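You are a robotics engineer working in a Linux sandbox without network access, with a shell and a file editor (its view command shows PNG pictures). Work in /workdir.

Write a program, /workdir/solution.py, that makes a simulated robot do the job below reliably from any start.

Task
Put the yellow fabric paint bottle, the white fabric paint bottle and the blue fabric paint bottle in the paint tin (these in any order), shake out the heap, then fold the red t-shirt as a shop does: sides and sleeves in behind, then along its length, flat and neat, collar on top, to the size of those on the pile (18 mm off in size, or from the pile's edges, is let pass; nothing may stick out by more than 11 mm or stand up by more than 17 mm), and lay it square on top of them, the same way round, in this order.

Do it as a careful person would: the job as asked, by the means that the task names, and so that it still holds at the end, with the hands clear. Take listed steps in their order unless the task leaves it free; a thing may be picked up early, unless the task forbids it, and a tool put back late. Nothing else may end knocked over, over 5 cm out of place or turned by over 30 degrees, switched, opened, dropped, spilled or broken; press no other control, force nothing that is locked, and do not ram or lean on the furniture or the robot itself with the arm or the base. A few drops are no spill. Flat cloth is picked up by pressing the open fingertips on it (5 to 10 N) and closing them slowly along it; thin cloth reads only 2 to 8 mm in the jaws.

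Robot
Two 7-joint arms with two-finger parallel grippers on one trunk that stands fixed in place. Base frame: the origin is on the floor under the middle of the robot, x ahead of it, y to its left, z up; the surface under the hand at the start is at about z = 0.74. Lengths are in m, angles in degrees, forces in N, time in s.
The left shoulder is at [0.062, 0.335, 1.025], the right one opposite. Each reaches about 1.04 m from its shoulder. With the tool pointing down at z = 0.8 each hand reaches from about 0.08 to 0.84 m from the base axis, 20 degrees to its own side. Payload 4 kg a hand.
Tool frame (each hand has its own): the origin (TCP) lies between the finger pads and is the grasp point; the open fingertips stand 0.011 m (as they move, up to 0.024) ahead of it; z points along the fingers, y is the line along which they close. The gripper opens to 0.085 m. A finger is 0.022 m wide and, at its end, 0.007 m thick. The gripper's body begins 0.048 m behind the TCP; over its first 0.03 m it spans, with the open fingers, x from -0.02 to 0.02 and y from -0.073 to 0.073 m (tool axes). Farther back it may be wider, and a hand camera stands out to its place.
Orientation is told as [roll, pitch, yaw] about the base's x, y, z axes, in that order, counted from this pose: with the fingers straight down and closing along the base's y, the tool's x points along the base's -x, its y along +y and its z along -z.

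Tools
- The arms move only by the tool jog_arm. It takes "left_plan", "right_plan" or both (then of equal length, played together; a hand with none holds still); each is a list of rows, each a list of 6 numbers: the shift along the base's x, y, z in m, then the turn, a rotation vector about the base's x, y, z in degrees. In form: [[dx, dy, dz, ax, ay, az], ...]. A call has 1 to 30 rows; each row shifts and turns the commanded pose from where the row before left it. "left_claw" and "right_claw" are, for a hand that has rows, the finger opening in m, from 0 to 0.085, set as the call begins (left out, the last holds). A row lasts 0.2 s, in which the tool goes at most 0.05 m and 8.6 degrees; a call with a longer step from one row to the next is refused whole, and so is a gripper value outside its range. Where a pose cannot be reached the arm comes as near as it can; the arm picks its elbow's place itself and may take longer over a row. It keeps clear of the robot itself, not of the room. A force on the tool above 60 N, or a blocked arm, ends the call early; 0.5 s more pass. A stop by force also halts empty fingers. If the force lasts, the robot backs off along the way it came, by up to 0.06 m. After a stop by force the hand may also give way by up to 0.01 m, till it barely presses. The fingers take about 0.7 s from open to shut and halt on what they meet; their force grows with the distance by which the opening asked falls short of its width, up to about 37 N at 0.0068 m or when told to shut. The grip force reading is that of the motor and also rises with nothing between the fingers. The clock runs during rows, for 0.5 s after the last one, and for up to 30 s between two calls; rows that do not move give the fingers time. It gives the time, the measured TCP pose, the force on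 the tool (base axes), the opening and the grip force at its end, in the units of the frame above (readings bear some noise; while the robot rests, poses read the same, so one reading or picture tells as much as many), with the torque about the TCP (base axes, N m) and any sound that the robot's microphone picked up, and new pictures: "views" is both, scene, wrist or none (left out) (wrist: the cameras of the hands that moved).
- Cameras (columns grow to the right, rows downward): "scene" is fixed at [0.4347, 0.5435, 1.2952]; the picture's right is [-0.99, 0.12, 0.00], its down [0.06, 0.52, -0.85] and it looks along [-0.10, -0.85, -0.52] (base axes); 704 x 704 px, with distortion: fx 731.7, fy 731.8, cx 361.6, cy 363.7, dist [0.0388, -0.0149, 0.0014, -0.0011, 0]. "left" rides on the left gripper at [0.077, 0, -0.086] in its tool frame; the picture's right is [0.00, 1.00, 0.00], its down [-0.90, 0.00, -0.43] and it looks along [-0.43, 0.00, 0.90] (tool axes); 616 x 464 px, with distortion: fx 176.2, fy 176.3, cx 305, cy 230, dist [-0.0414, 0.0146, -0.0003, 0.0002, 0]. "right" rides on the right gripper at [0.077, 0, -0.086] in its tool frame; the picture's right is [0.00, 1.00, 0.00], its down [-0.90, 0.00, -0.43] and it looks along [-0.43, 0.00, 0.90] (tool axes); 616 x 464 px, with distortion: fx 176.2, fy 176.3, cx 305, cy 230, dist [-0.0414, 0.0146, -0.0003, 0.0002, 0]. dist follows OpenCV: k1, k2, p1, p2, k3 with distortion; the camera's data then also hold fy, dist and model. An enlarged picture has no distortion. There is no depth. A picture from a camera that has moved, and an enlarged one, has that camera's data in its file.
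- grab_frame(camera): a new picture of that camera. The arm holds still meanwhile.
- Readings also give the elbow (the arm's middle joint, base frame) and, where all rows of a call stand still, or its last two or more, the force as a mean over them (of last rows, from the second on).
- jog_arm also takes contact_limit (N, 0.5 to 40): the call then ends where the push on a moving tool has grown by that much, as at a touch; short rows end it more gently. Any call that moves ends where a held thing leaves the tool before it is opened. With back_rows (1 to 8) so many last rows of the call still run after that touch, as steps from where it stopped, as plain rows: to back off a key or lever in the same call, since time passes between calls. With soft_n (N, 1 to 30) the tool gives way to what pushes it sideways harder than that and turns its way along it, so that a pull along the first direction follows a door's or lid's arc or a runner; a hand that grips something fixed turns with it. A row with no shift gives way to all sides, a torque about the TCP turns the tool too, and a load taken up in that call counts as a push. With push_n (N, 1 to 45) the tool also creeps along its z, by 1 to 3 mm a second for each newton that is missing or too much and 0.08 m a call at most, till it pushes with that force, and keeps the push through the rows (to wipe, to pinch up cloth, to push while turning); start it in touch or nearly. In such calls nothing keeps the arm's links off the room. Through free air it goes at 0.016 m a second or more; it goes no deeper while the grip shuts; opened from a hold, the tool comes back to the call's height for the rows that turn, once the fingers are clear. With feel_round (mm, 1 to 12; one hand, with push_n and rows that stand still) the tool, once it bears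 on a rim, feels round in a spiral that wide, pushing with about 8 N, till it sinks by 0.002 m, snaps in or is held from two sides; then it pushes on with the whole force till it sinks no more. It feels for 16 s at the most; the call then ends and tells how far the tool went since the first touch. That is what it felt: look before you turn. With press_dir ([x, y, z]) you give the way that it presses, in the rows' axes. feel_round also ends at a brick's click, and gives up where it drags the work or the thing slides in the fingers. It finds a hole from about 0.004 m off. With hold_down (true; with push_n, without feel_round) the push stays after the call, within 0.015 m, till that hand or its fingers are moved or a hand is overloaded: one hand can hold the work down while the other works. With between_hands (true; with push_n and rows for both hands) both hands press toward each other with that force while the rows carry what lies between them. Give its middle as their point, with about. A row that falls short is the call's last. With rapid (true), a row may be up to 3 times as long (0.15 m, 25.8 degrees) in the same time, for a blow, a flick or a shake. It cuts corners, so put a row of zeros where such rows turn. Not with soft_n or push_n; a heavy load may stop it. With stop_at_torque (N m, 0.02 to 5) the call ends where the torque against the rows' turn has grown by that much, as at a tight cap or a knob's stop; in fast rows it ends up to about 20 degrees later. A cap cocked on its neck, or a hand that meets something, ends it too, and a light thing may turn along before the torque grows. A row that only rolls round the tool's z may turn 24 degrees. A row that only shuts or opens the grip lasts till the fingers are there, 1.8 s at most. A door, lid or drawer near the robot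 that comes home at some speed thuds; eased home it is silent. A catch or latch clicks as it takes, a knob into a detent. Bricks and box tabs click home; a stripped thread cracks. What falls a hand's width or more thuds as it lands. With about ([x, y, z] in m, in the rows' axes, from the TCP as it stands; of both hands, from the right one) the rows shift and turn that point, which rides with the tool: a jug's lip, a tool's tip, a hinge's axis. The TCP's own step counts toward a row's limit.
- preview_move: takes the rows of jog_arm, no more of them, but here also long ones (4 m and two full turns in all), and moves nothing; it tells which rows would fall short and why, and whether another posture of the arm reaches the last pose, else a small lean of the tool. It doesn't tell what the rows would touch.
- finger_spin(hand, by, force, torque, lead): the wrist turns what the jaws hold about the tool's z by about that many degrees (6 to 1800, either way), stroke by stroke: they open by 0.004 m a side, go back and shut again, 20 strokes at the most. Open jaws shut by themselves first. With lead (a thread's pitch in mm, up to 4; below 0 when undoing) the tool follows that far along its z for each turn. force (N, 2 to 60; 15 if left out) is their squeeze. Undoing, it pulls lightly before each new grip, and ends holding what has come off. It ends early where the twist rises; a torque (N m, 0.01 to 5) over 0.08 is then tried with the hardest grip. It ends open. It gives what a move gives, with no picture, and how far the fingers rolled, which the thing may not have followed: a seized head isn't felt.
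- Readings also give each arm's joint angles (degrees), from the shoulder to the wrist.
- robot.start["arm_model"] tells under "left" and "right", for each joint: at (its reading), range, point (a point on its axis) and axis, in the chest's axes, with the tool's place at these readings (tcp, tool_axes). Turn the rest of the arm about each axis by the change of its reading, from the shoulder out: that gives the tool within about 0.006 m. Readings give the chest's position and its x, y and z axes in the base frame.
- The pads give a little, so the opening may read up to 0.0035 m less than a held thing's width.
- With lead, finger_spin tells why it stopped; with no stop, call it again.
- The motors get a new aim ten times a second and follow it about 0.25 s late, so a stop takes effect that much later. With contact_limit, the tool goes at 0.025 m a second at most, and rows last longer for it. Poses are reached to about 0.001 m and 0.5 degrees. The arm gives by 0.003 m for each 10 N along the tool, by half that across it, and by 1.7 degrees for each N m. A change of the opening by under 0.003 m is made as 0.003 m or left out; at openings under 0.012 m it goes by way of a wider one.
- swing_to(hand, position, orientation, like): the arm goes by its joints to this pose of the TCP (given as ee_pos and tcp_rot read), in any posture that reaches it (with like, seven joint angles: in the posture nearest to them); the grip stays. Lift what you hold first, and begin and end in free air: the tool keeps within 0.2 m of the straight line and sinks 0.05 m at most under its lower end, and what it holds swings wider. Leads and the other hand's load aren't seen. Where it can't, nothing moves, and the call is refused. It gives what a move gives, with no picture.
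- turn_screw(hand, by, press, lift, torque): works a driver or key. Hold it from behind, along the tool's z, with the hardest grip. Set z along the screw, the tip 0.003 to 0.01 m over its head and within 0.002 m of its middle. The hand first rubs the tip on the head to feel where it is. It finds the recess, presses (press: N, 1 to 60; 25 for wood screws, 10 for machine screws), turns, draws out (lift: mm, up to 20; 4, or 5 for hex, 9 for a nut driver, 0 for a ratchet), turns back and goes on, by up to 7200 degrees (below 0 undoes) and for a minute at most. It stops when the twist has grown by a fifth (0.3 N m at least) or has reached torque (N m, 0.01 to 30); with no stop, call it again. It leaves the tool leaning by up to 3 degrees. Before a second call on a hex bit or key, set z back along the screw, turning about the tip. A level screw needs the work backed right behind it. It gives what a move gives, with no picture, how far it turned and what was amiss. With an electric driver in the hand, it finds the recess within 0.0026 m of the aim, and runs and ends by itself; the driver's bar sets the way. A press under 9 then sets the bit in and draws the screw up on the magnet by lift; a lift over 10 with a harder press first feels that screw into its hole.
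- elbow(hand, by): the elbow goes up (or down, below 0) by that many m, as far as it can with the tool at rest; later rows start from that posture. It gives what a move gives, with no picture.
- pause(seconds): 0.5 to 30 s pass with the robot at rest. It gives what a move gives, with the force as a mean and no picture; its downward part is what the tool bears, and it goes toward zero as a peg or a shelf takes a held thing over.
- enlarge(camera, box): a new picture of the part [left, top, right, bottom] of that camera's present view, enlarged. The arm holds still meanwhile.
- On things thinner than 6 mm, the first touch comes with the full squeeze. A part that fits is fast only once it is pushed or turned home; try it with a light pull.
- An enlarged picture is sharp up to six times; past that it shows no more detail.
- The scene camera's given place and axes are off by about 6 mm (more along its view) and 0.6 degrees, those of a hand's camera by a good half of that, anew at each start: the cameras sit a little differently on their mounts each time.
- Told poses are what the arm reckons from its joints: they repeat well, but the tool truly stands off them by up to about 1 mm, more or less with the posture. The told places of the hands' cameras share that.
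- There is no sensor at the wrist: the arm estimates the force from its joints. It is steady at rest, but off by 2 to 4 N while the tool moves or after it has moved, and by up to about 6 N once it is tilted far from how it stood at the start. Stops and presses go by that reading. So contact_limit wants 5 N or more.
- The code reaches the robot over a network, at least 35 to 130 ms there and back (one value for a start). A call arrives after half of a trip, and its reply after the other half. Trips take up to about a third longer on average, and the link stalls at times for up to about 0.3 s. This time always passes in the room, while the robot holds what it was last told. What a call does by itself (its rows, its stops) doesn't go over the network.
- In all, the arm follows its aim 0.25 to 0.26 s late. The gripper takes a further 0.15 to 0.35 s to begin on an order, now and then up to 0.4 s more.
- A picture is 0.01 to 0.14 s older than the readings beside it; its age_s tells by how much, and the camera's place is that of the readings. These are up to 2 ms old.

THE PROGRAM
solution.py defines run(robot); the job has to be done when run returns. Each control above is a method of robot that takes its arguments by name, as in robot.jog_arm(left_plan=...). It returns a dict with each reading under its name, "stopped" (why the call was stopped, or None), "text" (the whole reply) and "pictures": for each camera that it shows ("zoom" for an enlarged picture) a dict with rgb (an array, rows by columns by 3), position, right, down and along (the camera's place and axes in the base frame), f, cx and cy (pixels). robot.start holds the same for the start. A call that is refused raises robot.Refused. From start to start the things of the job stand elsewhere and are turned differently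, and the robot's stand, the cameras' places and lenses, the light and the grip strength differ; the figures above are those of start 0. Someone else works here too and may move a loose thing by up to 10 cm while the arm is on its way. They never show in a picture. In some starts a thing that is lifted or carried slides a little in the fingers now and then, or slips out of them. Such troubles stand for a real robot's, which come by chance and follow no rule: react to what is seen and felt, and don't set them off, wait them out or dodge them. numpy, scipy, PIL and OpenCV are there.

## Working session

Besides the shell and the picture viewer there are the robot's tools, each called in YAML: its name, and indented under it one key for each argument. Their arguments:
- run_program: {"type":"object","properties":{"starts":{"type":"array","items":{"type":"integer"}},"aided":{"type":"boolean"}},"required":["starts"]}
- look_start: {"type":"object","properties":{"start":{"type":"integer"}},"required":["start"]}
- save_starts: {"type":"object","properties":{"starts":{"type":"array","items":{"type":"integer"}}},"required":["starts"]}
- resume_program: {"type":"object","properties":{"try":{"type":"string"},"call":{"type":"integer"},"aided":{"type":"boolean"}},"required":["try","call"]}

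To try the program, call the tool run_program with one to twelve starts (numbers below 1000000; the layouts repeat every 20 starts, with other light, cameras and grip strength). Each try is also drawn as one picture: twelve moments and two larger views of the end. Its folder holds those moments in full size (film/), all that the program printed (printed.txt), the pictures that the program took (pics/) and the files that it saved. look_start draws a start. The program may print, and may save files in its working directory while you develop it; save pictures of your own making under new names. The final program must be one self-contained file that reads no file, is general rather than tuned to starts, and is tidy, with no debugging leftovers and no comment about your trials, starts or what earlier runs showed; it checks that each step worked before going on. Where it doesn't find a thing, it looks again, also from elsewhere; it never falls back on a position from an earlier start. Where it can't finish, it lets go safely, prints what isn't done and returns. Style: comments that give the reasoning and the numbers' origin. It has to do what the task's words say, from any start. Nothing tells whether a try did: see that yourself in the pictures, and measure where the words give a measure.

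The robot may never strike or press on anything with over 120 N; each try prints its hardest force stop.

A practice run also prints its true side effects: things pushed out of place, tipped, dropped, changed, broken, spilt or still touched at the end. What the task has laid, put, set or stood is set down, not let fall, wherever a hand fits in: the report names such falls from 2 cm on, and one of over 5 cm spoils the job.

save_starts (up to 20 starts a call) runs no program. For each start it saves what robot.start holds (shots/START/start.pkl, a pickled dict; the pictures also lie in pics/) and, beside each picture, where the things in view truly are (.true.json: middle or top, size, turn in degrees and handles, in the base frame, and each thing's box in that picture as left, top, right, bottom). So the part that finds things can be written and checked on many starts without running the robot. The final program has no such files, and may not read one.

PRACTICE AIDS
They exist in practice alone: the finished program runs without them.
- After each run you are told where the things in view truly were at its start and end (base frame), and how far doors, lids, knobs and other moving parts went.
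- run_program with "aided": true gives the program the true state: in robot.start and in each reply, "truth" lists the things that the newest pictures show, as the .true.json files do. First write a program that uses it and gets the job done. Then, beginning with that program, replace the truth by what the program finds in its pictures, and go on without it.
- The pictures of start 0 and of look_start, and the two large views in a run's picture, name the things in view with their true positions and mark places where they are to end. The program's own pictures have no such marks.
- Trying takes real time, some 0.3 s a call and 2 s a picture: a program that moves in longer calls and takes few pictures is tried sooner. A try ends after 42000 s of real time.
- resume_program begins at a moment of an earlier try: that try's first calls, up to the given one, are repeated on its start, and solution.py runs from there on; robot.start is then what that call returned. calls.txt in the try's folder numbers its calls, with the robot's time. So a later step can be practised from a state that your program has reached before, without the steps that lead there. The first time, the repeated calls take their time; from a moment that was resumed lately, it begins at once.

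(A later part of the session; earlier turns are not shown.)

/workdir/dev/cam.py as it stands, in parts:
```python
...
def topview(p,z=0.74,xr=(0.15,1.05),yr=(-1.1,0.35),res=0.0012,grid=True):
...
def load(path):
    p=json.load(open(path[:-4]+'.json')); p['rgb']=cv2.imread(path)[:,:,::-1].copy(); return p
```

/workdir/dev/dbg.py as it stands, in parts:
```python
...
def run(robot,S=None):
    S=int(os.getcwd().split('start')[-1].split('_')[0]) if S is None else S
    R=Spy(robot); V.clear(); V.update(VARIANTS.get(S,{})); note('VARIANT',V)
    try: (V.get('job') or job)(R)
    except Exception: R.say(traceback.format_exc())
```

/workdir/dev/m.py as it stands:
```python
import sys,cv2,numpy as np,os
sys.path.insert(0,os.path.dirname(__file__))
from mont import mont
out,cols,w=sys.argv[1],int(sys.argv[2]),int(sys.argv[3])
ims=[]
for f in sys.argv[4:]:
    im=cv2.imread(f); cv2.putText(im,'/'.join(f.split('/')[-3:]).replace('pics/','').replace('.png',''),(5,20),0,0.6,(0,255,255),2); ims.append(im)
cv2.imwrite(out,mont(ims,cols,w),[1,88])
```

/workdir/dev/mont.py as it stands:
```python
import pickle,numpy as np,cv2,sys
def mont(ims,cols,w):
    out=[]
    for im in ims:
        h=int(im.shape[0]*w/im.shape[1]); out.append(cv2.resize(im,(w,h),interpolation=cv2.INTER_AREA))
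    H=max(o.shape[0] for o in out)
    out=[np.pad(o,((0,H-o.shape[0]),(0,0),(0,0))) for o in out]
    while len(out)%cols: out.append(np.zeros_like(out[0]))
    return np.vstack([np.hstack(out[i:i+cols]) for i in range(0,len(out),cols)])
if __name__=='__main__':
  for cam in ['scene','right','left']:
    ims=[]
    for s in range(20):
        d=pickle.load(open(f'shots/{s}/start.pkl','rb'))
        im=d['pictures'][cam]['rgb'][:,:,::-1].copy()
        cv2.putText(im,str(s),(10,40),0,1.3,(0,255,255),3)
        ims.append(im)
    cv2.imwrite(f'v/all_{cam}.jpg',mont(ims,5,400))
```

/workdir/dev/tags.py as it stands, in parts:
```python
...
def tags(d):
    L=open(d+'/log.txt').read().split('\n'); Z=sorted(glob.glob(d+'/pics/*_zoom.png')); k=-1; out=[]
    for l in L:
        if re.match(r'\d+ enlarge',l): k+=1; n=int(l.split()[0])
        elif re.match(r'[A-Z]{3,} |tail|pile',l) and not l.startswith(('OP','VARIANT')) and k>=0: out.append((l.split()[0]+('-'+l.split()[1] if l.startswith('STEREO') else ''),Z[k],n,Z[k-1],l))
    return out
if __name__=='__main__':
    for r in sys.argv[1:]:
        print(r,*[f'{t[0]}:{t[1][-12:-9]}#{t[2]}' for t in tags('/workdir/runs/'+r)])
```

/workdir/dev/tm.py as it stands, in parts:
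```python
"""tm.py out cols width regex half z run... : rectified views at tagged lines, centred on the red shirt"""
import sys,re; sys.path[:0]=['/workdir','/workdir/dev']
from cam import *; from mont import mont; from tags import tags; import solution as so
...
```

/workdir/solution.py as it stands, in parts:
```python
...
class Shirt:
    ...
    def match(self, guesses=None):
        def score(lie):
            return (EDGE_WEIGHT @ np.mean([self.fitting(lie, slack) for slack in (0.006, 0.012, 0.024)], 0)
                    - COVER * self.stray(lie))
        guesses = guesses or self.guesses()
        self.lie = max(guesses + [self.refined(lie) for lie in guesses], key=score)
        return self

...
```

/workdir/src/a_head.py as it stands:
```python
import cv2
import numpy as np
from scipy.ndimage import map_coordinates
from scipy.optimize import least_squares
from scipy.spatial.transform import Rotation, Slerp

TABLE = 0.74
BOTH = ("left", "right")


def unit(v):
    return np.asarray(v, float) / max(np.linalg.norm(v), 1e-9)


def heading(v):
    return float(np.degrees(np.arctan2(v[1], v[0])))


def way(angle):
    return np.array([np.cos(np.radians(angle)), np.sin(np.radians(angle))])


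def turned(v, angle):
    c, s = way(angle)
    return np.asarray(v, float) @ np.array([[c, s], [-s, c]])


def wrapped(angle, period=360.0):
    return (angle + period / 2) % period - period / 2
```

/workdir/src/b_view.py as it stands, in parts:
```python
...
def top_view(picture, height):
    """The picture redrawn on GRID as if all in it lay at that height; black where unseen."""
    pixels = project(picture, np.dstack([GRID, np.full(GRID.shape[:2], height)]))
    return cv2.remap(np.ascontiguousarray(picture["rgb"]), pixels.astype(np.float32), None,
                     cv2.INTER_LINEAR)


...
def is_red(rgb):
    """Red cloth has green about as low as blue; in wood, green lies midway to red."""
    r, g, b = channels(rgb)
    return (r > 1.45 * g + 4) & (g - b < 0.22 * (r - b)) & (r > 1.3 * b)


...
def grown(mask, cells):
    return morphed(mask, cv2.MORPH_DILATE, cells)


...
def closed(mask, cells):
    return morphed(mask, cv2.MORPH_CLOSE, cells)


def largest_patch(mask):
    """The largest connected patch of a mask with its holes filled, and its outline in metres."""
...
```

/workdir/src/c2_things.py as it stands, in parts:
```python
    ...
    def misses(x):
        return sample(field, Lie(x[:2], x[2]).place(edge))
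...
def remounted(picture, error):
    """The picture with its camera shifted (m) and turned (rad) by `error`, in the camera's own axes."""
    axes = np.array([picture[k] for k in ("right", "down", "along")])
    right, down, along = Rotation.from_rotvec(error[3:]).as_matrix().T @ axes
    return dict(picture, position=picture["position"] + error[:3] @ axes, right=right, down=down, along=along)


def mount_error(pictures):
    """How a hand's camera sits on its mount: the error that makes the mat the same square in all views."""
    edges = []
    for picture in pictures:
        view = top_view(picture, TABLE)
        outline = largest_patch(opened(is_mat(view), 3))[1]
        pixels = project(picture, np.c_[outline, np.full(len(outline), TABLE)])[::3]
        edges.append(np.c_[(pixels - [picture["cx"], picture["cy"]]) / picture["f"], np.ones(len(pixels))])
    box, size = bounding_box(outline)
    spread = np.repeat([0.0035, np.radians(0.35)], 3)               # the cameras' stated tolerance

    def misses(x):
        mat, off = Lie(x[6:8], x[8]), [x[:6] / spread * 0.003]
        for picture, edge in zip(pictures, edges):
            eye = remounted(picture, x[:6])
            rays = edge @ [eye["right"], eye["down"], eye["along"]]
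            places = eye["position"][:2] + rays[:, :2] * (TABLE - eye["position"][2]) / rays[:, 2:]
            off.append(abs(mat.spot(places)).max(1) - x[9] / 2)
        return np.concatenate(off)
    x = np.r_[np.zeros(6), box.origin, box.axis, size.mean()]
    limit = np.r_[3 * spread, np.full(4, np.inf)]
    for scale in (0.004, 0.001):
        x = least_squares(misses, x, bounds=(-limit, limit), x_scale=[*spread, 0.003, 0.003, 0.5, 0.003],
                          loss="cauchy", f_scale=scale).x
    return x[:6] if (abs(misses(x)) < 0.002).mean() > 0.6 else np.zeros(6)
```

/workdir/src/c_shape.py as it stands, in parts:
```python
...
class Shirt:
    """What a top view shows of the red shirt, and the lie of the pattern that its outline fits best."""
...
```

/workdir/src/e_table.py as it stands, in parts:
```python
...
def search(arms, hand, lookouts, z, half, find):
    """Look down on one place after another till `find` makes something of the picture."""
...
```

View /workdir/v/a.jpg

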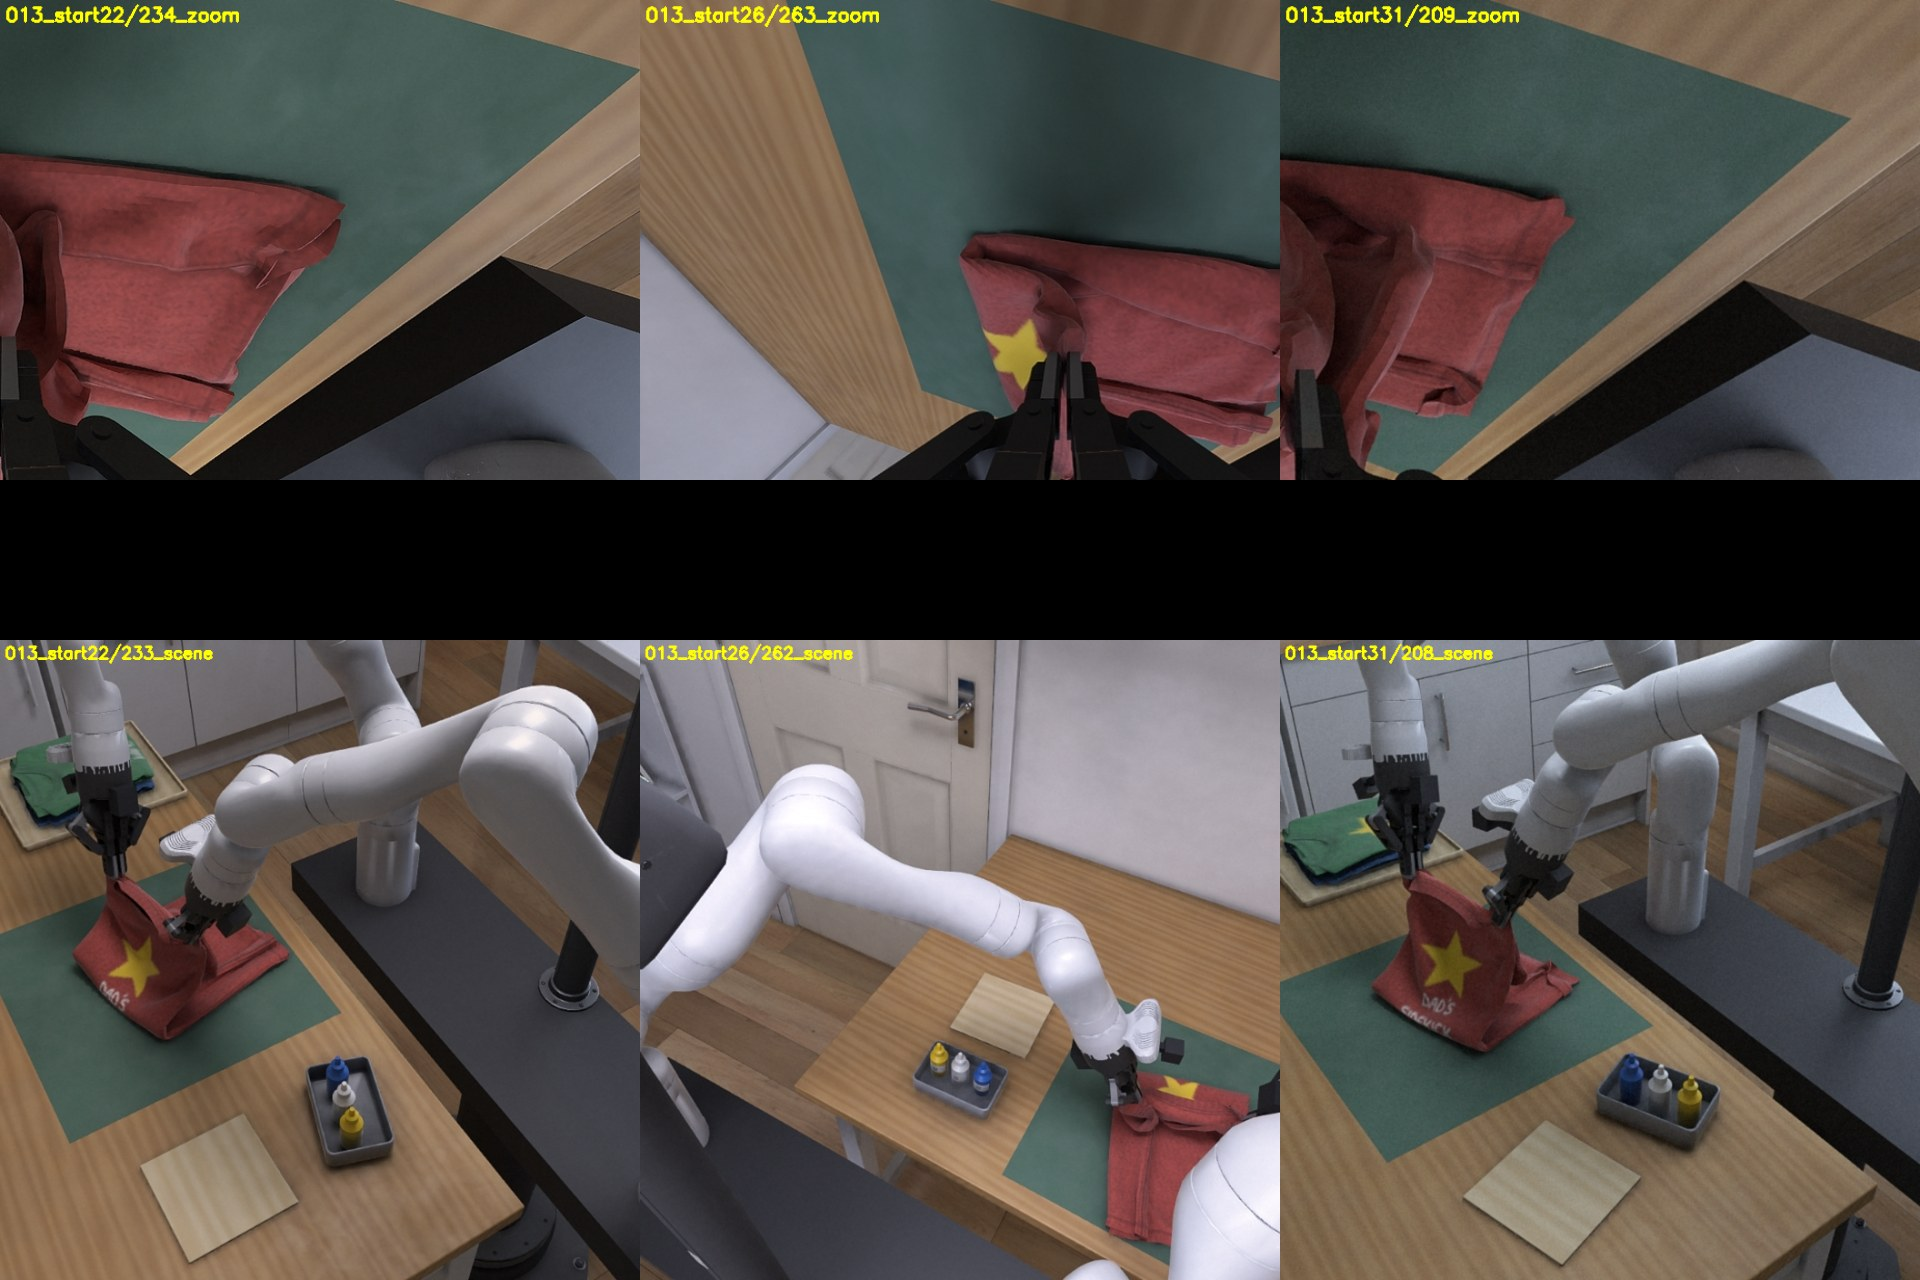

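```bash
cd /workdir; cat > dev/hm.py <<'E'
"""hm.py out regex run... : height maps of the red shirt from the stereo pairs"""
import sys,re; sys.path[:0]=['/workdir','/workdir/dev']
from cam import *; from mont import mont; from tags import tags; import solution as so
def height(f1,f2,mount,lo,hi,h=0.15,res=0.001):
    p,q=(so.remounted(load(f),mount) for f in(f1,f2)); mid=(lo+hi)/2
    s=so.Shirt(so.top_view(q,mid)); x,y=(s.points.min(0)+s.points.max(0))/2; box=((x-h,x+h),(y-h,y+h))
    zs=np.arange(lo,hi,0.001); C=[]
    def hp(im):
        g=im.astype(np.float32)[...,2]; g=cv2.GaussianBlur(g,(0,0),0.7)-cv2.GaussianBlur(g,(0,0),4); return g/np.sqrt(cv2.GaussianBlur(g*g,(0,0),4)+.5)
    for z in zs: C.append(cv2.GaussianBlur(hp(topview(p,z,*box,res,False))*hp(topview(q,z,*box,res,False)),(0,0),6))
    C=np.array(C); Z=zs[C.argmax(0)]; Z=cv2.medianBlur(Z.astype(np.float32),5)
    im=topview(q,mid,*box,res,False); m=so.grown(so.largest_patch(so.closed(so.is_red(im[...,::-1]),2))[0],0); m=~so.grown(~m,6)
    return Z,m,im
if __name__=='__main__':
    ims=[]
    for r in sys.argv[3:]:
        d='/workdir/runs/'+r; mt=np.array(re.search(r'mount \[(.*)\]',open(d+'/log.txt').read())[1].split(),float); mt[2]=0
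        for t in tags(d):
            if re.fullmatch(sys.argv[2],t[0]):
                base=0.74 if 'packet' in t[0] else 0.787
                Z,m,im=height(t[3],t[1],mt,base-0.004,base+0.046); H=(Z-base)*1000
                print(r,t[0],np.percentile(H[m],[5,25,50,75,90,99]).round(),re.search(r"top_z': (\S+),",t[4]) and round(float(re.search(r"top_z': (\S+),",t[4])[1])-base,3))
                c=cv2.applyColorMap(np.clip(H*255/45,0,255).astype(np.uint8),cv2.COLORMAP_TURBO); c[~m]=im[~m]; cv2.putText(c,r[9:]+t[0][6:],(5,15),0,0.5,(255,255,255),1); ims.append(c)
    cv2.imwrite(sys.argv[1],mont(ims,4,400))
E
python3 dev/hm.py v/a.jpg 'STEREO-(packet|laid|home|patted)' 013_start31 013_start26 && python3 dev/hm.py v/b.jpg 'STEREO-(packet|laid)' 013_start22 && python3 dev/m.py v/c.jpg 2 900 v/a.jpg v/b.jpg
```

```text
013_start31 STEREO-packet [18. 26. 33. 37. 42. 46.] 0.044
013_start31 STEREO-laid [16. 25. 32. 36. 39. 46.] 0.039
013_start31 STEREO-home [12. 23. 30. 34. 37. 44.] 0.038
013_start31 STEREO-patted [ 4. 17. 27. 31. 35. 44.] 0.037
013_start26 STEREO-packet [10. 16. 24. 29. 32. 35.] 0.037
013_start26 STEREO-laid [ 0. 10. 16. 22. 25. 28.] 0.034
013_start26 STEREO-home [ 4. 14. 20. 26. 29. 43.] 0.034
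013_start22 STEREO-packet [-4.  4.  9. 12. 15. 20.] 0.038
013_start22 STEREO-laid [-4. -1.  4.  6.  8. 11.] 0.032
```

```bash
cd /workdir; cat > /tmp/q5.py <<'E'
import sys,glob,json,re,time; sys.path[:0]=['/workdir','/workdir/dev']
import solution as so, numpy as np, cv2
from solution import *
from cam import load
src=open('/workdir/src/c2_things.py').read(); a=src.index('def mount_error'); S=src[a:]
S=S.replace('x[:6] / spread * 0.003]','x[:6] / spread * 0.003,[x[2]*100]]').replace('return x[:6] if (abs(misses(x)) < 0.002).mean() > 0.6 else np.zeros(6)','return x,(abs(misses(x)) < 0.002).mean()')
exec(S)
for d in sorted(glob.glob('/workdir/runs/01[23]*')):
    L=open(d+'/log.txt').read().split('\n'); Z=sorted(glob.glob(d+'/pics/*_zoom.png')); k=-1
    for l in L:
        if re.match(r'\d+ enlarge',l): k+=1
        if l.startswith('mount'):
            x,q=mount_error([load(f) for f in Z[k-2:k+1]]); print(d[-11:],l[5:],(x*1000)[:6].round(1),x[6:].round(4),round(q,2))
E
python3 /tmp/q5.py | tr -s ' '; for s in 22 31; do grep -B1 '^[A-Z]\{3,\}\|^pile\|^missing' runs/013_start$s/log.txt >/dev/null; awk '/real=/{match($0,/real=[0-9]+/); r=substr($0,RSTART+5,RLENGTH-5)} /^(STATE|LEFT|RIGHT|PACKET|LAID|missing|tail|STEREO home|drag)/{printf "%s:%s ",$1,r}' runs/013_start$s/log.txt; echo; done
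```

```text
012_start20 [ 0.0019 -0.0033 -0. 0.0013 0.0006 0.0004] [ 1.9 -3.3 -0. 1.3 0.6 0.4] [ 0.4691 -0.3492 89.9516 0.4128] 1.0
012_start25 [ 0.0028 0.001 0.0003 0.0051 0.0018 -0.0001] [ 2.8 1.1 0. 5.1 1.8 -0.1] [ 0.4695 -0.3494 -0.0598 0.4178] 1.0
012_start27 [ 0.0041 0.0008 0.0006 0.0029 -0.0021 0.0003] [ 4.1 0.9 0. 2.9 -2.1 0.3] [ 0.4701 -0.3504 90.0505 0.4184] 1.0
012_start33 [-0.0025 0.0005 0.0005 -0.0002 -0.0045 -0.0019] [-2.5 0.6 0. -0.2 -4.4 -2. ] [ 0.4702 -0.3495 89.9383 0.4187] 1.0
012_start39 [ 0.0009 -0.0023 0.0105 0.001 0.0059 -0. ] [ 0.8 0.6 0. 0.5 6. -0. ] [ 0.4698 -0.351 90.1186 0.4193] 0.99
013_start21 [-0.0008 -0.0024 0.0001 -0.0052 0.0037 -0.0002] [-0.8 -2.3 0. -5.2 3.7 -0.2] [ 0.4698 -0.3501 90.2095 0.4101] 1.0
013_start22 [ 0.0069 0. 0.0004 -0.0021 0. -0.0025] [ 6.9 0.1 0. -2.1 0. -2.5] [ 0.4713 -0.3494 90.1356 0.4111] 1.0
013_start26 [ 0.002 0.0017 0.0007 0.0008 0.0032 -0.0007] [ 2. 1.9 0. 0.8 3.2 -0.7] [ 0.4707 -0.35 0.4975 0.4198] 1.0
013_start28 [-0.0013 -0.001 0.0105 0.0021 -0.0001 -0.0003] [-1.3 1.9 0. 1.5 -0.1 -0.3] [ 0.4707 -0.3504 -180.0334 0.4199] 1.0
013_start31 [ 0.0001 -0.0013 0.0105 0.0016 -0.0007 -0.0012] [ 0.2 1.6 0. 1. -0.7 -1.3] [ 0.4695 -0.3509 0.2643 0.424 ] 1.0
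013_start47 [ 0.0035 -0. 0.0105 0.0013 -0.0112 -0.0004] [ 3.5 3.2 0. 1.1 -11.1 -0.4] [ 0.4693 -0.3498 -180.0958 0.4185] 1.0
missing:393 STATE:469 tail:836 tail:1451 tail:2035 STATE:2560 STATE:2985 tail:3287 STATE:3947 STATE:4358 STATE:5336 LEFT:5862 RIGHT:6269 RIGHT:6425 PACKET:6898 drag:7103 LAID:7475 STEREO:7628 
missing:377 STATE:450 tail:1013 tail:1695 tail:2218 STATE:2688 STATE:3099 STATE:3557 LEFT:3969 RIGHT:4187 RIGHT:4351 PACKET:5163 drag:5368 LAID:6138 STEREO:6428 
```

```bash
cd /workdir; grep -h 'stopped\|out of reach' runs/0*/log.txt | sed 's/.*real=[0-9]* //; s/|.*|/|/' | sed 's/{[^}]*}//; s/row [0-9]*/row N/; s/| [lr] .*w0[.0-9]*//' | cut -c1-130 | sort | uniq -c | sort -rn | head; grep -B4 'SLIPPED' runs/01[23]*/log.txt | grep -v 47/ | cut -c1-260 | head -30; grep -c 'push_n.*claw' runs/0*/log.txt | awk -F: '{s+=$2} END{print s}'; grep -h -A1 '^STRIP' runs/013*/log.txt >/dev/null; for s in 22 26 31; do sed -n '/^STRIP/,/^PACKET/p' runs/013_start$s/log.txt | grep '^[0-9]* jog' | head -6 | cut -c1-210; done
```

```text
     35  stopped in row N (left hand): the force on the tool changed by as much as was asked; the commanded pose now li 
     26    right hand out of reach, approached as far as the arm can: row N
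     18 stopped in row N (left hand): the force on the tool changed by as much as was asked; the commanded pose now lies on the row's line
     18    left hand out of reach, approached as far as the arm can: row N
      8  stopped in row N (left hand): the held thing left the tool; the commanded pose is now the measured one 
      2  stopped in row N (right hand): the force on the tool changed by as much as was asked; the commanded pose now l 
      2  stopped in row N (left hand): the arm was blocked (arm near the other arm); the commanded pose is now the mea  left hand out of r
      1 stopped in row N (left hand): the held thing left the tool; the commanded pose is now the measured one 
      1 stopped in row N (left hand): the force on the tool passed its limit at 71 N (the readings are from after the stop); the commanded
      1  stopped in row N (right hand): the held thing left the tool; the commanded pose is now the measured one 
runs/012_start25/log.txt-134 jog_a t=214.0 real=590 {'left_claw': 0.06}  | l [0.577, -0.012, 0.87] F[0.2, -0.2, -1.4] w0.06
runs/012_start25/log.txt-135 jog_a t=217.8 real=598 {'contact_limit': 8}  | l [0.576, -0.012, 0.789] F[-0.1, 1.3, -1.0] w0.06
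runs/012_start25/log.txt-136 jog_a t=219.1 real=602 {'left_claw': 0.026}  | l [0.576, -0.012, 0.789] F[0.0, 1.4, -1.0] w0.0295
runs/012_start25/log.txt-137 jog_a t=220.3 real=605  stopped in row 4 (left hand): the held thing left the tool; the commanded pose is now the measured one | l [0.576, -0.012, 0.886] F[0.3, 0.7, 0.1] w0.0256
runs/012_start25/log.txt:SLIPPED
--
runs/012_start36/log.txt-90 jog_a t=149.0 real=370 {'left_claw': 0.06}  | l [0.491, 0.059, 0.87] F[-1.4, -1.1, 2.1] w0.06
runs/012_start36/log.txt-91 jog_a t=152.8 real=380 {'contact_limit': 8}  | l [0.49, 0.06, 0.789] F[-0.6, -2.4, 1.2] w0.06
runs/012_start36/log.txt-92 jog_a t=154.2 real=386 {'left_claw': 0.026}  | l [0.49, 0.06, 0.79] F[-0.2, -2.3, 0.2] w0.03
runs/012_start36/log.txt-93 jog_a t=155.8 real=392  stopped in row 4 (left hand): the held thing left the tool; the commanded pose is now the measured one | l [0.491, 0.059, 0.889] F[-1.6, -0.2, 1.2] w0.0249
runs/012_start36/log.txt:SLIPPED
--
--
--
235
205 jog_a t=410.6 real=6460 {'left_claw': 0.05, 'right_claw': 0.05}  | l [0.686, -0.191, 0.77] F[0.2, -1.7, -0.3] w0.0504 | r [0.732, -0.368, 0.771] F[1.0, 0.5, 0.2] w0.0504
206 jog_a t=411.8 real=6484 {'push_n': 7, 'views': 'wrist'}  | l [0.688, -0.194, 0.768] F[-0.2, 1.2, 6.3] w0.0504 | r [0.732, -0.367, 0.765] F[1.4, 1.1, 4.1] w0.0504
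207 jog_a t=414.5 real=6551 {'push_n': 7, 'left_claw': 0, 'right_claw': 0, 'views': 'wrist'}  | l [0.688, -0.197, 0.77] F[-1.8, -0.2, 8.1] w0.0032 | r [0.732, -0.366, 0.768] F[0.4, 1.4, 7.2] w0.004
208 jog_a t=418.0 real=6641 {'views': 'scene'}  | l [0.423, -0.258, 0.903] F[0.0, -1.1, 0.5] w0.0032 | r [0.464, -0.437, 0.905] F[2.2, 1.3, -0.5] w0.004
210 jog_a t=419.9 real=6722 {'views': 'scene'}  | l [0.307, -0.286, 0.785] F[1.1, -1.4, 1.5] w0.0032 | r [0.344, -0.472, 0.786] F[2.4, 2.1, 0.7] w0.004
211 jog_a t=421.3 real=6812 {'left_claw': 0.03, 'right_claw': 0.03, 'views': 'wrist'}  | l [0.307, -0.286, 0.784] F[-0.2, -1.4, 1.4] w0.0304 | r [0.345, -0.473, 0.785] F[2.1, 1.4, 0.5] w0.03
232 jog_a t=475.4 real=7446 {'left_claw': 0.045, 'right_claw': 0.045}  | l [0.689, -0.196, 0.773] F[2.5, -1.4, 0.8] w0.0451 | r [0.732, -0.369, 0.772] F[-0.7, 1.3, -1.6] w0.0451
233 jog_a t=476.6 real=7475 {'push_n': 7, 'views': 'wrist'}  | l [0.688, -0.197, 0.768] F[0.1, 1.9, 3.7] w0.0456 | r [0.731, -0.367, 0.767] F[-1.5, 0.6, 6.9] w0.0459
234 jog_a t=478.4 real=7537 {'push_n': 7, 'left_claw': 0, 'right_claw': 0, 'views': 'wrist'}  | l [0.688, -0.2, 0.77] F[-1.4, 1.6, 6.6] w0.0045 | r [0.732, -0.367, 0.769] F[-0.8, 1.5, 6.4] w0.0031
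235 jog_a t=481.2 real=7629 {'views': 'scene'}  | l [0.425, -0.265, 0.856] F[0.2, 0.9, 1.3] w0.0039 | r [0.463, -0.44, 0.857] F[1.9, 1.6, -1.0] w0.0028
237 jog_a t=483.0 real=7693 {'views': 'scene'}  | l [0.291, -0.297, 0.785] F[0.9, 0.2, 3.2] w0.0039 | r [0.34, -0.476, 0.784] F[1.3, 2.3, -0.9] w0.0028
238 jog_a t=484.4 real=7753 {'left_claw': 0.03, 'right_claw': 0.03, 'views': 'wrist'}  | l [0.29, -0.296, 0.783] F[-1.1, 1.9, 0.2] w0.03 | r [0.34, -0.476, 0.784] F[1.6, 1.6, -1.7] w0.03
179 jog_a t=335.7 real=4389 {'left_claw': 0.06, 'right_claw': 0.06}  | l [0.676, -0.196, 0.772] F[-3.7, 0.5, -0.4] w0.0605 | r [0.725, -0.372, 0.77] F[0.9, -0.5, -0.7] w0.0605
180 jog_a t=336.9 real=4411 {'push_n': 7, 'views': 'wrist'}  | l [0.678, -0.2, 0.766] F[-2.5, 0.3, 2.6] w0.0605 | r [0.725, -0.371, 0.764] F[-0.3, -2.0, 3.3] w0.0608
181 jog_a t=339.6 real=4482 {'push_n': 7, 'left_claw': 0, 'right_claw': 0, 'views': 'wrist'}  | l [0.678, -0.203, 0.77] F[-2.8, -0.9, 7.0] w0.0048 | r [0.726, -0.372, 0.769] F[-1.9, 0.3, 7.4] w0.0058
182 jog_a t=343.5 real=4594 {'views': 'scene'}  | l [0.416, -0.272, 0.932] F[-2.9, -1.3, 1.3] w0.0048 | r [0.46, -0.452, 0.938] F[-0.4, 0.5, -2.1] w0.0048
184 jog_a t=345.5 real=4792 {'views': 'scene'}  | l [0.331, -0.296, 0.785] F[-2.1, -0.6, 2.1] w0.0048 | r [0.381, -0.482, 0.785] F[-0.1, 1.1, 0.0] w0.0048
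185 jog_a t=347.0 real=4970 {'left_claw': 0.03, 'right_claw': 0.03, 'views': 'wrist'}  | l [0.331, -0.295, 0.784] F[-1.8, -1.6, 0.2] w0.0301 | r [0.38, -0.482, 0.784] F[-0.8, -0.6, -0.9] w0.0294
```

```bash
cd /workdir; ls; ls src dev runs 2>/dev/null; cat mk.sh; wc -l src/*; nproc; free -g
```

```text
dev
mk.sh
pics
runs
shots
solution.py
src
start0
v
dev:
base0.py
base1.py
c_shape_old.py
cam.py
crop.py
dbg.py
ds.py
fit.py
hm.py
kin.py
m.py
mock.py
mont.py
old_c_shape.py
st.py
t6.py
tab.py
tags.py
tm.py
tv.py
w1.py
w2.py
w3.py
w4.py
w5.py
w6.py
wr.py
x1.py

runs:
002_start1
003_start0
004_start0
004_start1
004_start11
004_start13
004_start14
004_start2
004_start3
004_start4
004_start5
004_start6
004_start7
004_start9
005_start0
005_start11
005_start2
005_start5
005_start7
005_start9
006_start0
006_start1
006_start2
006_start3
006_start4
006_start5
007_start0
007_start1
007_start2
007_start3
007_start4
007_start5
008_start0
008_start1
008_start2
008_start5
008_start6
008_start7
009_start6
010_start7
011_start0
011_start1
011_start14
011_start15
011_start6
011_start8
012_start20
012_start25
012_start27
012_start33
012_start36
012_start39
013_start21
013_start22
013_start26
013_start28
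013_start31
013_start47

src:
a_head.py
b_view.py
c2_things.py
c_shape.py
d_move.py
e_table.py
f_cloth.py
g_fold.py
#!/bin/bash
cd /workdir; cat src/a_head.py src/b_view.py src/c_shape.py src/c2_things.py src/d_move.py src/e_table.py src/f_cloth.py src/g_fold.py dev/dbg.py "$@" > solution.py
   31 src/a_head.py
  118 src/b_view.py
  160 src/c2_things.py
  133 src/c_shape.py
  157 src/d_move.py
  227 src/e_table.py
  256 src/f_cloth.py
  210 src/g_fold.py
 1292 total
2
               total        used        free      shared  buff/cache   available
Mem:               3           0           3           0           0           3
Swap:              0           0           0
```

```bash
cd /workdir; cat src/a_head.py src/b_view.py src/c_shape.py
```

```text
import cv2
import numpy as np
from scipy.ndimage import map_coordinates
from scipy.optimize import least_squares
from scipy.spatial.transform import Rotation, Slerp

TABLE = 0.74
BOTH = ("left", "right")


def unit(v):
    return np.asarray(v, float) / max(np.linalg.norm(v), 1e-9)


def heading(v):
    return float(np.degrees(np.arctan2(v[1], v[0])))


def way(angle):
    return np.array([np.cos(np.radians(angle)), np.sin(np.radians(angle))])


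def turned(v, angle):
    c, s = way(angle)
    return np.asarray(v, float) @ np.array([[c, s], [-s, c]])


def wrapped(angle, period=360.0):
    return (angle + period / 2) % period - period / 2


# ---------------------------------------------------------------- pictures

CELL = 0.002
ORIGIN = np.array([0.16, -1.02])
GRID = ORIGIN + CELL * np.stack(np.meshgrid(np.arange(440), np.arange(640), indexing="ij"), -1)


def on_table(places):
    """The table's near edge is at x = 0.225 and its left edge at y = 0.235."""
    return (places[..., 0] > 0.235) & (places[..., 1] < 0.22)


def project(picture, points):
    """Pixels of base-frame points; far outside the picture for points behind the lens."""
    rel = np.asarray(points, float) - picture["position"]
    depth = rel @ picture["along"]
    x, y = (rel @ picture[k] / np.maximum(depth, 1e-3) for k in ("right", "down"))
    r2 = x * x + y * y
    if picture.get("dist") is not None and len(picture["dist"]):
        k1, k2, p1, p2, k3 = picture["dist"]
        gain = 1 + k1 * r2 + k2 * r2 ** 2 + k3 * r2 ** 3
        x, y = (x * gain + 2 * p1 * x * y + p2 * (r2 + 2 * x * x),
                y * gain + p1 * (r2 + 2 * y * y) + 2 * p2 * x * y)
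    pixels = np.stack([picture["cx"] + picture["f"] * x,
                       picture["cy"] + (picture.get("fy") or picture["f"]) * y], -1)
    pixels[(depth < 1e-3) | (r2 > 6)] = -1e4
    return pixels


def top_view(picture, height):
    """The picture redrawn on GRID as if all in it lay at that height; black where unseen."""
    pixels = project(picture, np.dstack([GRID, np.full(GRID.shape[:2], height)]))
    return cv2.remap(np.ascontiguousarray(picture["rgb"]), pixels.astype(np.float32), None,
                     cv2.INTER_LINEAR)


def channels(rgb):
    return np.moveaxis(cv2.GaussianBlur(rgb.astype(np.float32), (3, 3), 0), -1, 0)


def is_red(rgb):
    """Red cloth has green about as low as blue; in wood, green lies midway to red."""
    r, g, b = channels(rgb)
    return (r > 1.45 * g + 4) & (g - b < 0.22 * (r - b)) & (r > 1.3 * b)


def is_print(rgb):
    """The star and the lettering: far more green than the red cloth has."""
    r, g, _ = channels(rgb)
    return g > 0.62 * r


def is_yellow(rgb):
    r, g, b = channels(rgb)
    return (g > 1.9 * b + 3) & (g > 0.7 * r)


def is_blue(rgb):
    r, g, b = channels(rgb)
    return (b > 1.7 * r + 3) & (b > 1.25 * g)


def is_grey(rgb):
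    """Blue is about 1.05 of green in the tin and the white bottle, 0.86 in the pale board."""
    r, g, b = channels(rgb)
    return (b > 0.96 * g) & (b > 0.9 * r) & (r > 0.8 * g) & (g > 8)


def is_green(rgb):
    """Red and blue add up to 1.4 times green in the pile's top shirt, 1.7 times in the mat."""
    r, g, b = channels(rgb)
    return (r + b < 1.56 * g) & (r < 0.85 * g)


def is_mat(rgb):
    r, g, b = channels(rgb)
    return (r < g) & (b < 1.03 * g) & on_table(GRID) & ~grown(opened(is_green(rgb), 4), 4)


def morphed(mask, operation, cells):
    return cv2.morphologyEx(mask.astype(np.uint8), operation, np.ones((2 * cells + 1, 2 * cells + 1))) > 0


def grown(mask, cells):
    return morphed(mask, cv2.MORPH_DILATE, cells)


def opened(mask, cells):
    return morphed(mask, cv2.MORPH_OPEN, cells)


def closed(mask, cells):
    return morphed(mask, cv2.MORPH_CLOSE, cells)


def largest_patch(mask):
    """The largest connected patch of a mask with its holes filled, and its outline in metres."""
    outlines = cv2.findContours(mask.astype(np.uint8), cv2.RETR_EXTERNAL, cv2.CHAIN_APPROX_NONE)[0]
    patch = np.zeros(mask.shape, np.uint8)
    if not outlines:
        return patch > 0, np.zeros((0, 2))
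    outline = max(outlines, key=cv2.contourArea)
    cv2.drawContours(patch, [outline], -1, 1, -1)
    return patch > 0, ORIGIN + CELL * outline[:, 0, ::-1]


def sample(field, points, origin=ORIGIN):
    cells = (np.asarray(points) - origin) / CELL
    return map_coordinates(field, np.moveaxis(cells, -1, 0).reshape(2, -1), order=1,
                           mode="nearest").reshape(cells.shape[:-1])


def signed_distance(mask):
    """Metres to the mask's edge, negative inside."""
    inside, outside = (cv2.distanceTransform(m.astype(np.uint8), cv2.DIST_L2, 5) for m in (mask, ~mask))
    return CELL * np.where(mask, 0.5 - inside, outside - 0.5)


# ---------------------------------------------------------------- the shirt's shape

# The shirt's pattern as it lies flat: (up from the hem, sideways from the middle).
HALF_PATTERN = [(0, 0), (0, 0.172), (0.272, 0.175), (0.26, 0.215), (0.35, 0.275), (0.425, 0.155),
                (0.465, 0.066), (0.472, 0.056), (0.459, 0.03), (0.455, 0)]
PATTERN = np.array(HALF_PATTERN + [(v, -u) for v, u in HALF_PATTERN[-2:0:-1]])
HEM, CUFF = PATTERN[1], PATTERN[4]


def pattern_edge():
    """Points every 6 mm round the pattern, and the outward normals there."""
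    points, normals = [], []
    for a, b in zip(PATTERN, np.roll(PATTERN, -1, 0)):
        count = max(1, round(np.linalg.norm(b - a) / 0.006))
        points += [a + (b - a) * (k + 0.5) / count for k in range(count)]
        normals += [turned(unit(b - a), 90)] * count
    return np.array(points), np.array(normals)


EDGE, OUTWARDS = pattern_edge()
BOTTOM, SIDES, YOKE = EDGE[:, 0] == 0, (EDGE[:, 0] > 0) & (EDGE[:, 0] < 0.22), EDGE[:, 0] > 0.425
# Any crease looks like the straight hem or side, so those count half as much as the top edge.
EDGE_WEIGHT = np.where(EDGE[:, 0] > 0.25, 1.0, 0.5)
EDGE_WEIGHT /= EDGE_WEIGHT.sum()
COVER = 12.0


class Lie:
    """How a thing lies on the table: the place of its origin and the heading of its axis.

    The shirt's origin is the middle of its hem, and its axis runs from there to the collar.
    """

    def __init__(self, origin, axis):
        self.origin, self.axis = np.array(origin, float), wrapped(axis)

    def place(self, spot):
        return self.origin + turned(spot, self.axis)

    def spot(self, place):
        return turned(np.asarray(place) - self.origin, -self.axis)


class Shirt:
    """What a top view shows of the red shirt, and the lie of the pattern that its outline fits best."""

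    def __init__(self, view):
        self.view = view
        self.mask, self.outline = largest_patch(opened(closed(is_red(view), 1), 1))
        self.points, self.field = GRID[self.mask], signed_distance(self.mask)
        self.area, self.lie = len(self.points) * CELL ** 2, None

    def fitting(self, lie, slack=0.008):
        """For each edge point of the pattern: is there cloth just inside it and none just outside?"""
        return ((sample(self.field, lie.place(EDGE - slack * OUTWARDS)) < 0)
                & (sample(self.field, lie.place(EDGE + slack * OUTWARDS)) > 0))

    def refined(self, lie):
        for slack in (0.014, 0.008):
            edge = EDGE[self.fitting(lie, slack)]
            if len(edge) > 10:
                x = least_squares(lambda x: sample(self.field, Lie(x[:2], x[2]).place(edge)), [*lie.origin, lie.axis],
                                  x_scale=[0.01, 0.01, 2], diff_step=1e-4, loss="cauchy", f_scale=0.004, max_nfev=20).x
                lie = Lie(x[:2], x[2])
        return lie

    def guesses(self):
        """The best place of the pattern for each heading, by correlation on a 6 mm grid."""
        coarse = np.pad(cv2.GaussianBlur(self.mask.astype(np.float32), (0, 0), 3)[::3, ::3], 30)
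        rims = np.r_[EDGE - 0.012 * OUTWARDS, EDGE + 0.012 * OUTWARDS]
        found = []
        for axis in range(-180, 180, 4):
            def cells(spots):
                return np.round(turned(spots - [0.24, 0], axis) / (3 * CELL) + 55).astype(np.int32)
            kernel = np.zeros((111, 111), np.float32)
            cv2.fillPoly(kernel, [cells(PATTERN)[:, ::-1]], COVER * (3 * CELL) ** 2)
            np.add.at(kernel, tuple(cells(rims).T), np.r_[EDGE_WEIGHT, -EDGE_WEIGHT])
            _, score, _, (column, row) = cv2.minMaxLoc(cv2.filter2D(coarse, -1, kernel, borderType=cv2.BORDER_CONSTANT))
            found.append((score, Lie(ORIGIN + 3 * CELL * (np.array([row, column]) - 30) - 0.24 * way(axis), axis)))
        peaks = [now for k, now in enumerate(found) if now[0] >= max(found[k - 1][0], found[(k + 1) % len(found)][0])]
        return [lie for _, lie in sorted(peaks, key=lambda pair: -pair[0])[:8]]

    def stray(self, lie):
        """The area of cloth that lies outside the pattern."""
        inside = np.zeros(self.mask.shape, np.uint8)
        cv2.fillPoly(inside, [np.round((lie.place(EDGE + 0.004 * OUTWARDS) - ORIGIN) / CELL).astype(np.int32)[:, ::-1]], 1)
        return (self.mask & (inside == 0)).sum() * CELL ** 2

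    def match(self, guesses=None):
        def score(lie):
            return (EDGE_WEIGHT @ np.mean([self.fitting(lie, slack) for slack in (0.006, 0.012, 0.024)], 0)
                    - COVER * self.stray(lie))
        guesses = guesses or self.guesses()
        self.lie = max(guesses + [self.refined(lie) for lie in guesses], key=score)
        return self

    def shows(self, part, slack=0.008):
        """The share of a part of the pattern's edge that lies where it should."""
        return self.fitting(self.lie, slack)[part].mean()

    def tip(self, near, direction, radius, depth):
        """The middle of the cloth within `depth` of its farthest point that way, round about `near`."""
        distance = np.linalg.norm(self.points - near, axis=1)
        about = self.points[distance <= max(radius, distance.min())]
        farthest = about[(about @ direction).argmax()]
        return self.points[np.linalg.norm(self.points - farthest, axis=1) < depth].mean(0)

    def hem_corner(self, side):
        return self.tip(self.lie.place(HEM * [1, side]), turned([-1, side], self.lie.axis), 0.07, 0.004)

    def cuff(self, side):
        return self.tip(self.lie.place(CUFF * [1, side]), turned([0.3, side], self.lie.axis), 0.15, 0.035)

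    def hem_is_free(self):
        """Both hem corners lie near their places, with a straight edge between them and sides behind."""
        corners = np.array([self.hem_corner(side) for side in (1, -1)])
        return (np.linalg.norm(self.lie.spot(corners) - HEM * [[1, 1], [1, -1]], axis=1).max() < 0.06
                and 0.26 < np.linalg.norm(corners[0] - corners[1]) < 0.37
                and abs(sample(self.field, np.linspace(*corners, 20))).max() < 0.025
                and self.shows(SIDES, 0.03) > 0.6)

    def yoke_is_free(self):
        return self.area > 0.075 and self.shows(YOKE, 0.012) > 0.5

    def shows_print(self):
        """Whether the print is on top: seen where the pattern has it, well inside the outline."""
        chest = (abs(self.lie.spot(GRID) - [0.29, 0]) < [0.09, 0.06]).all(-1) & (self.field < -0.015)
        return (is_print(self.view) & chest).sum() > 60

    def lies_flat(self):
        return (not self.shows_print() and min(self.shows(part, 0.014) for part in (BOTTOM, SIDES, YOKE)) > 0.85)
```

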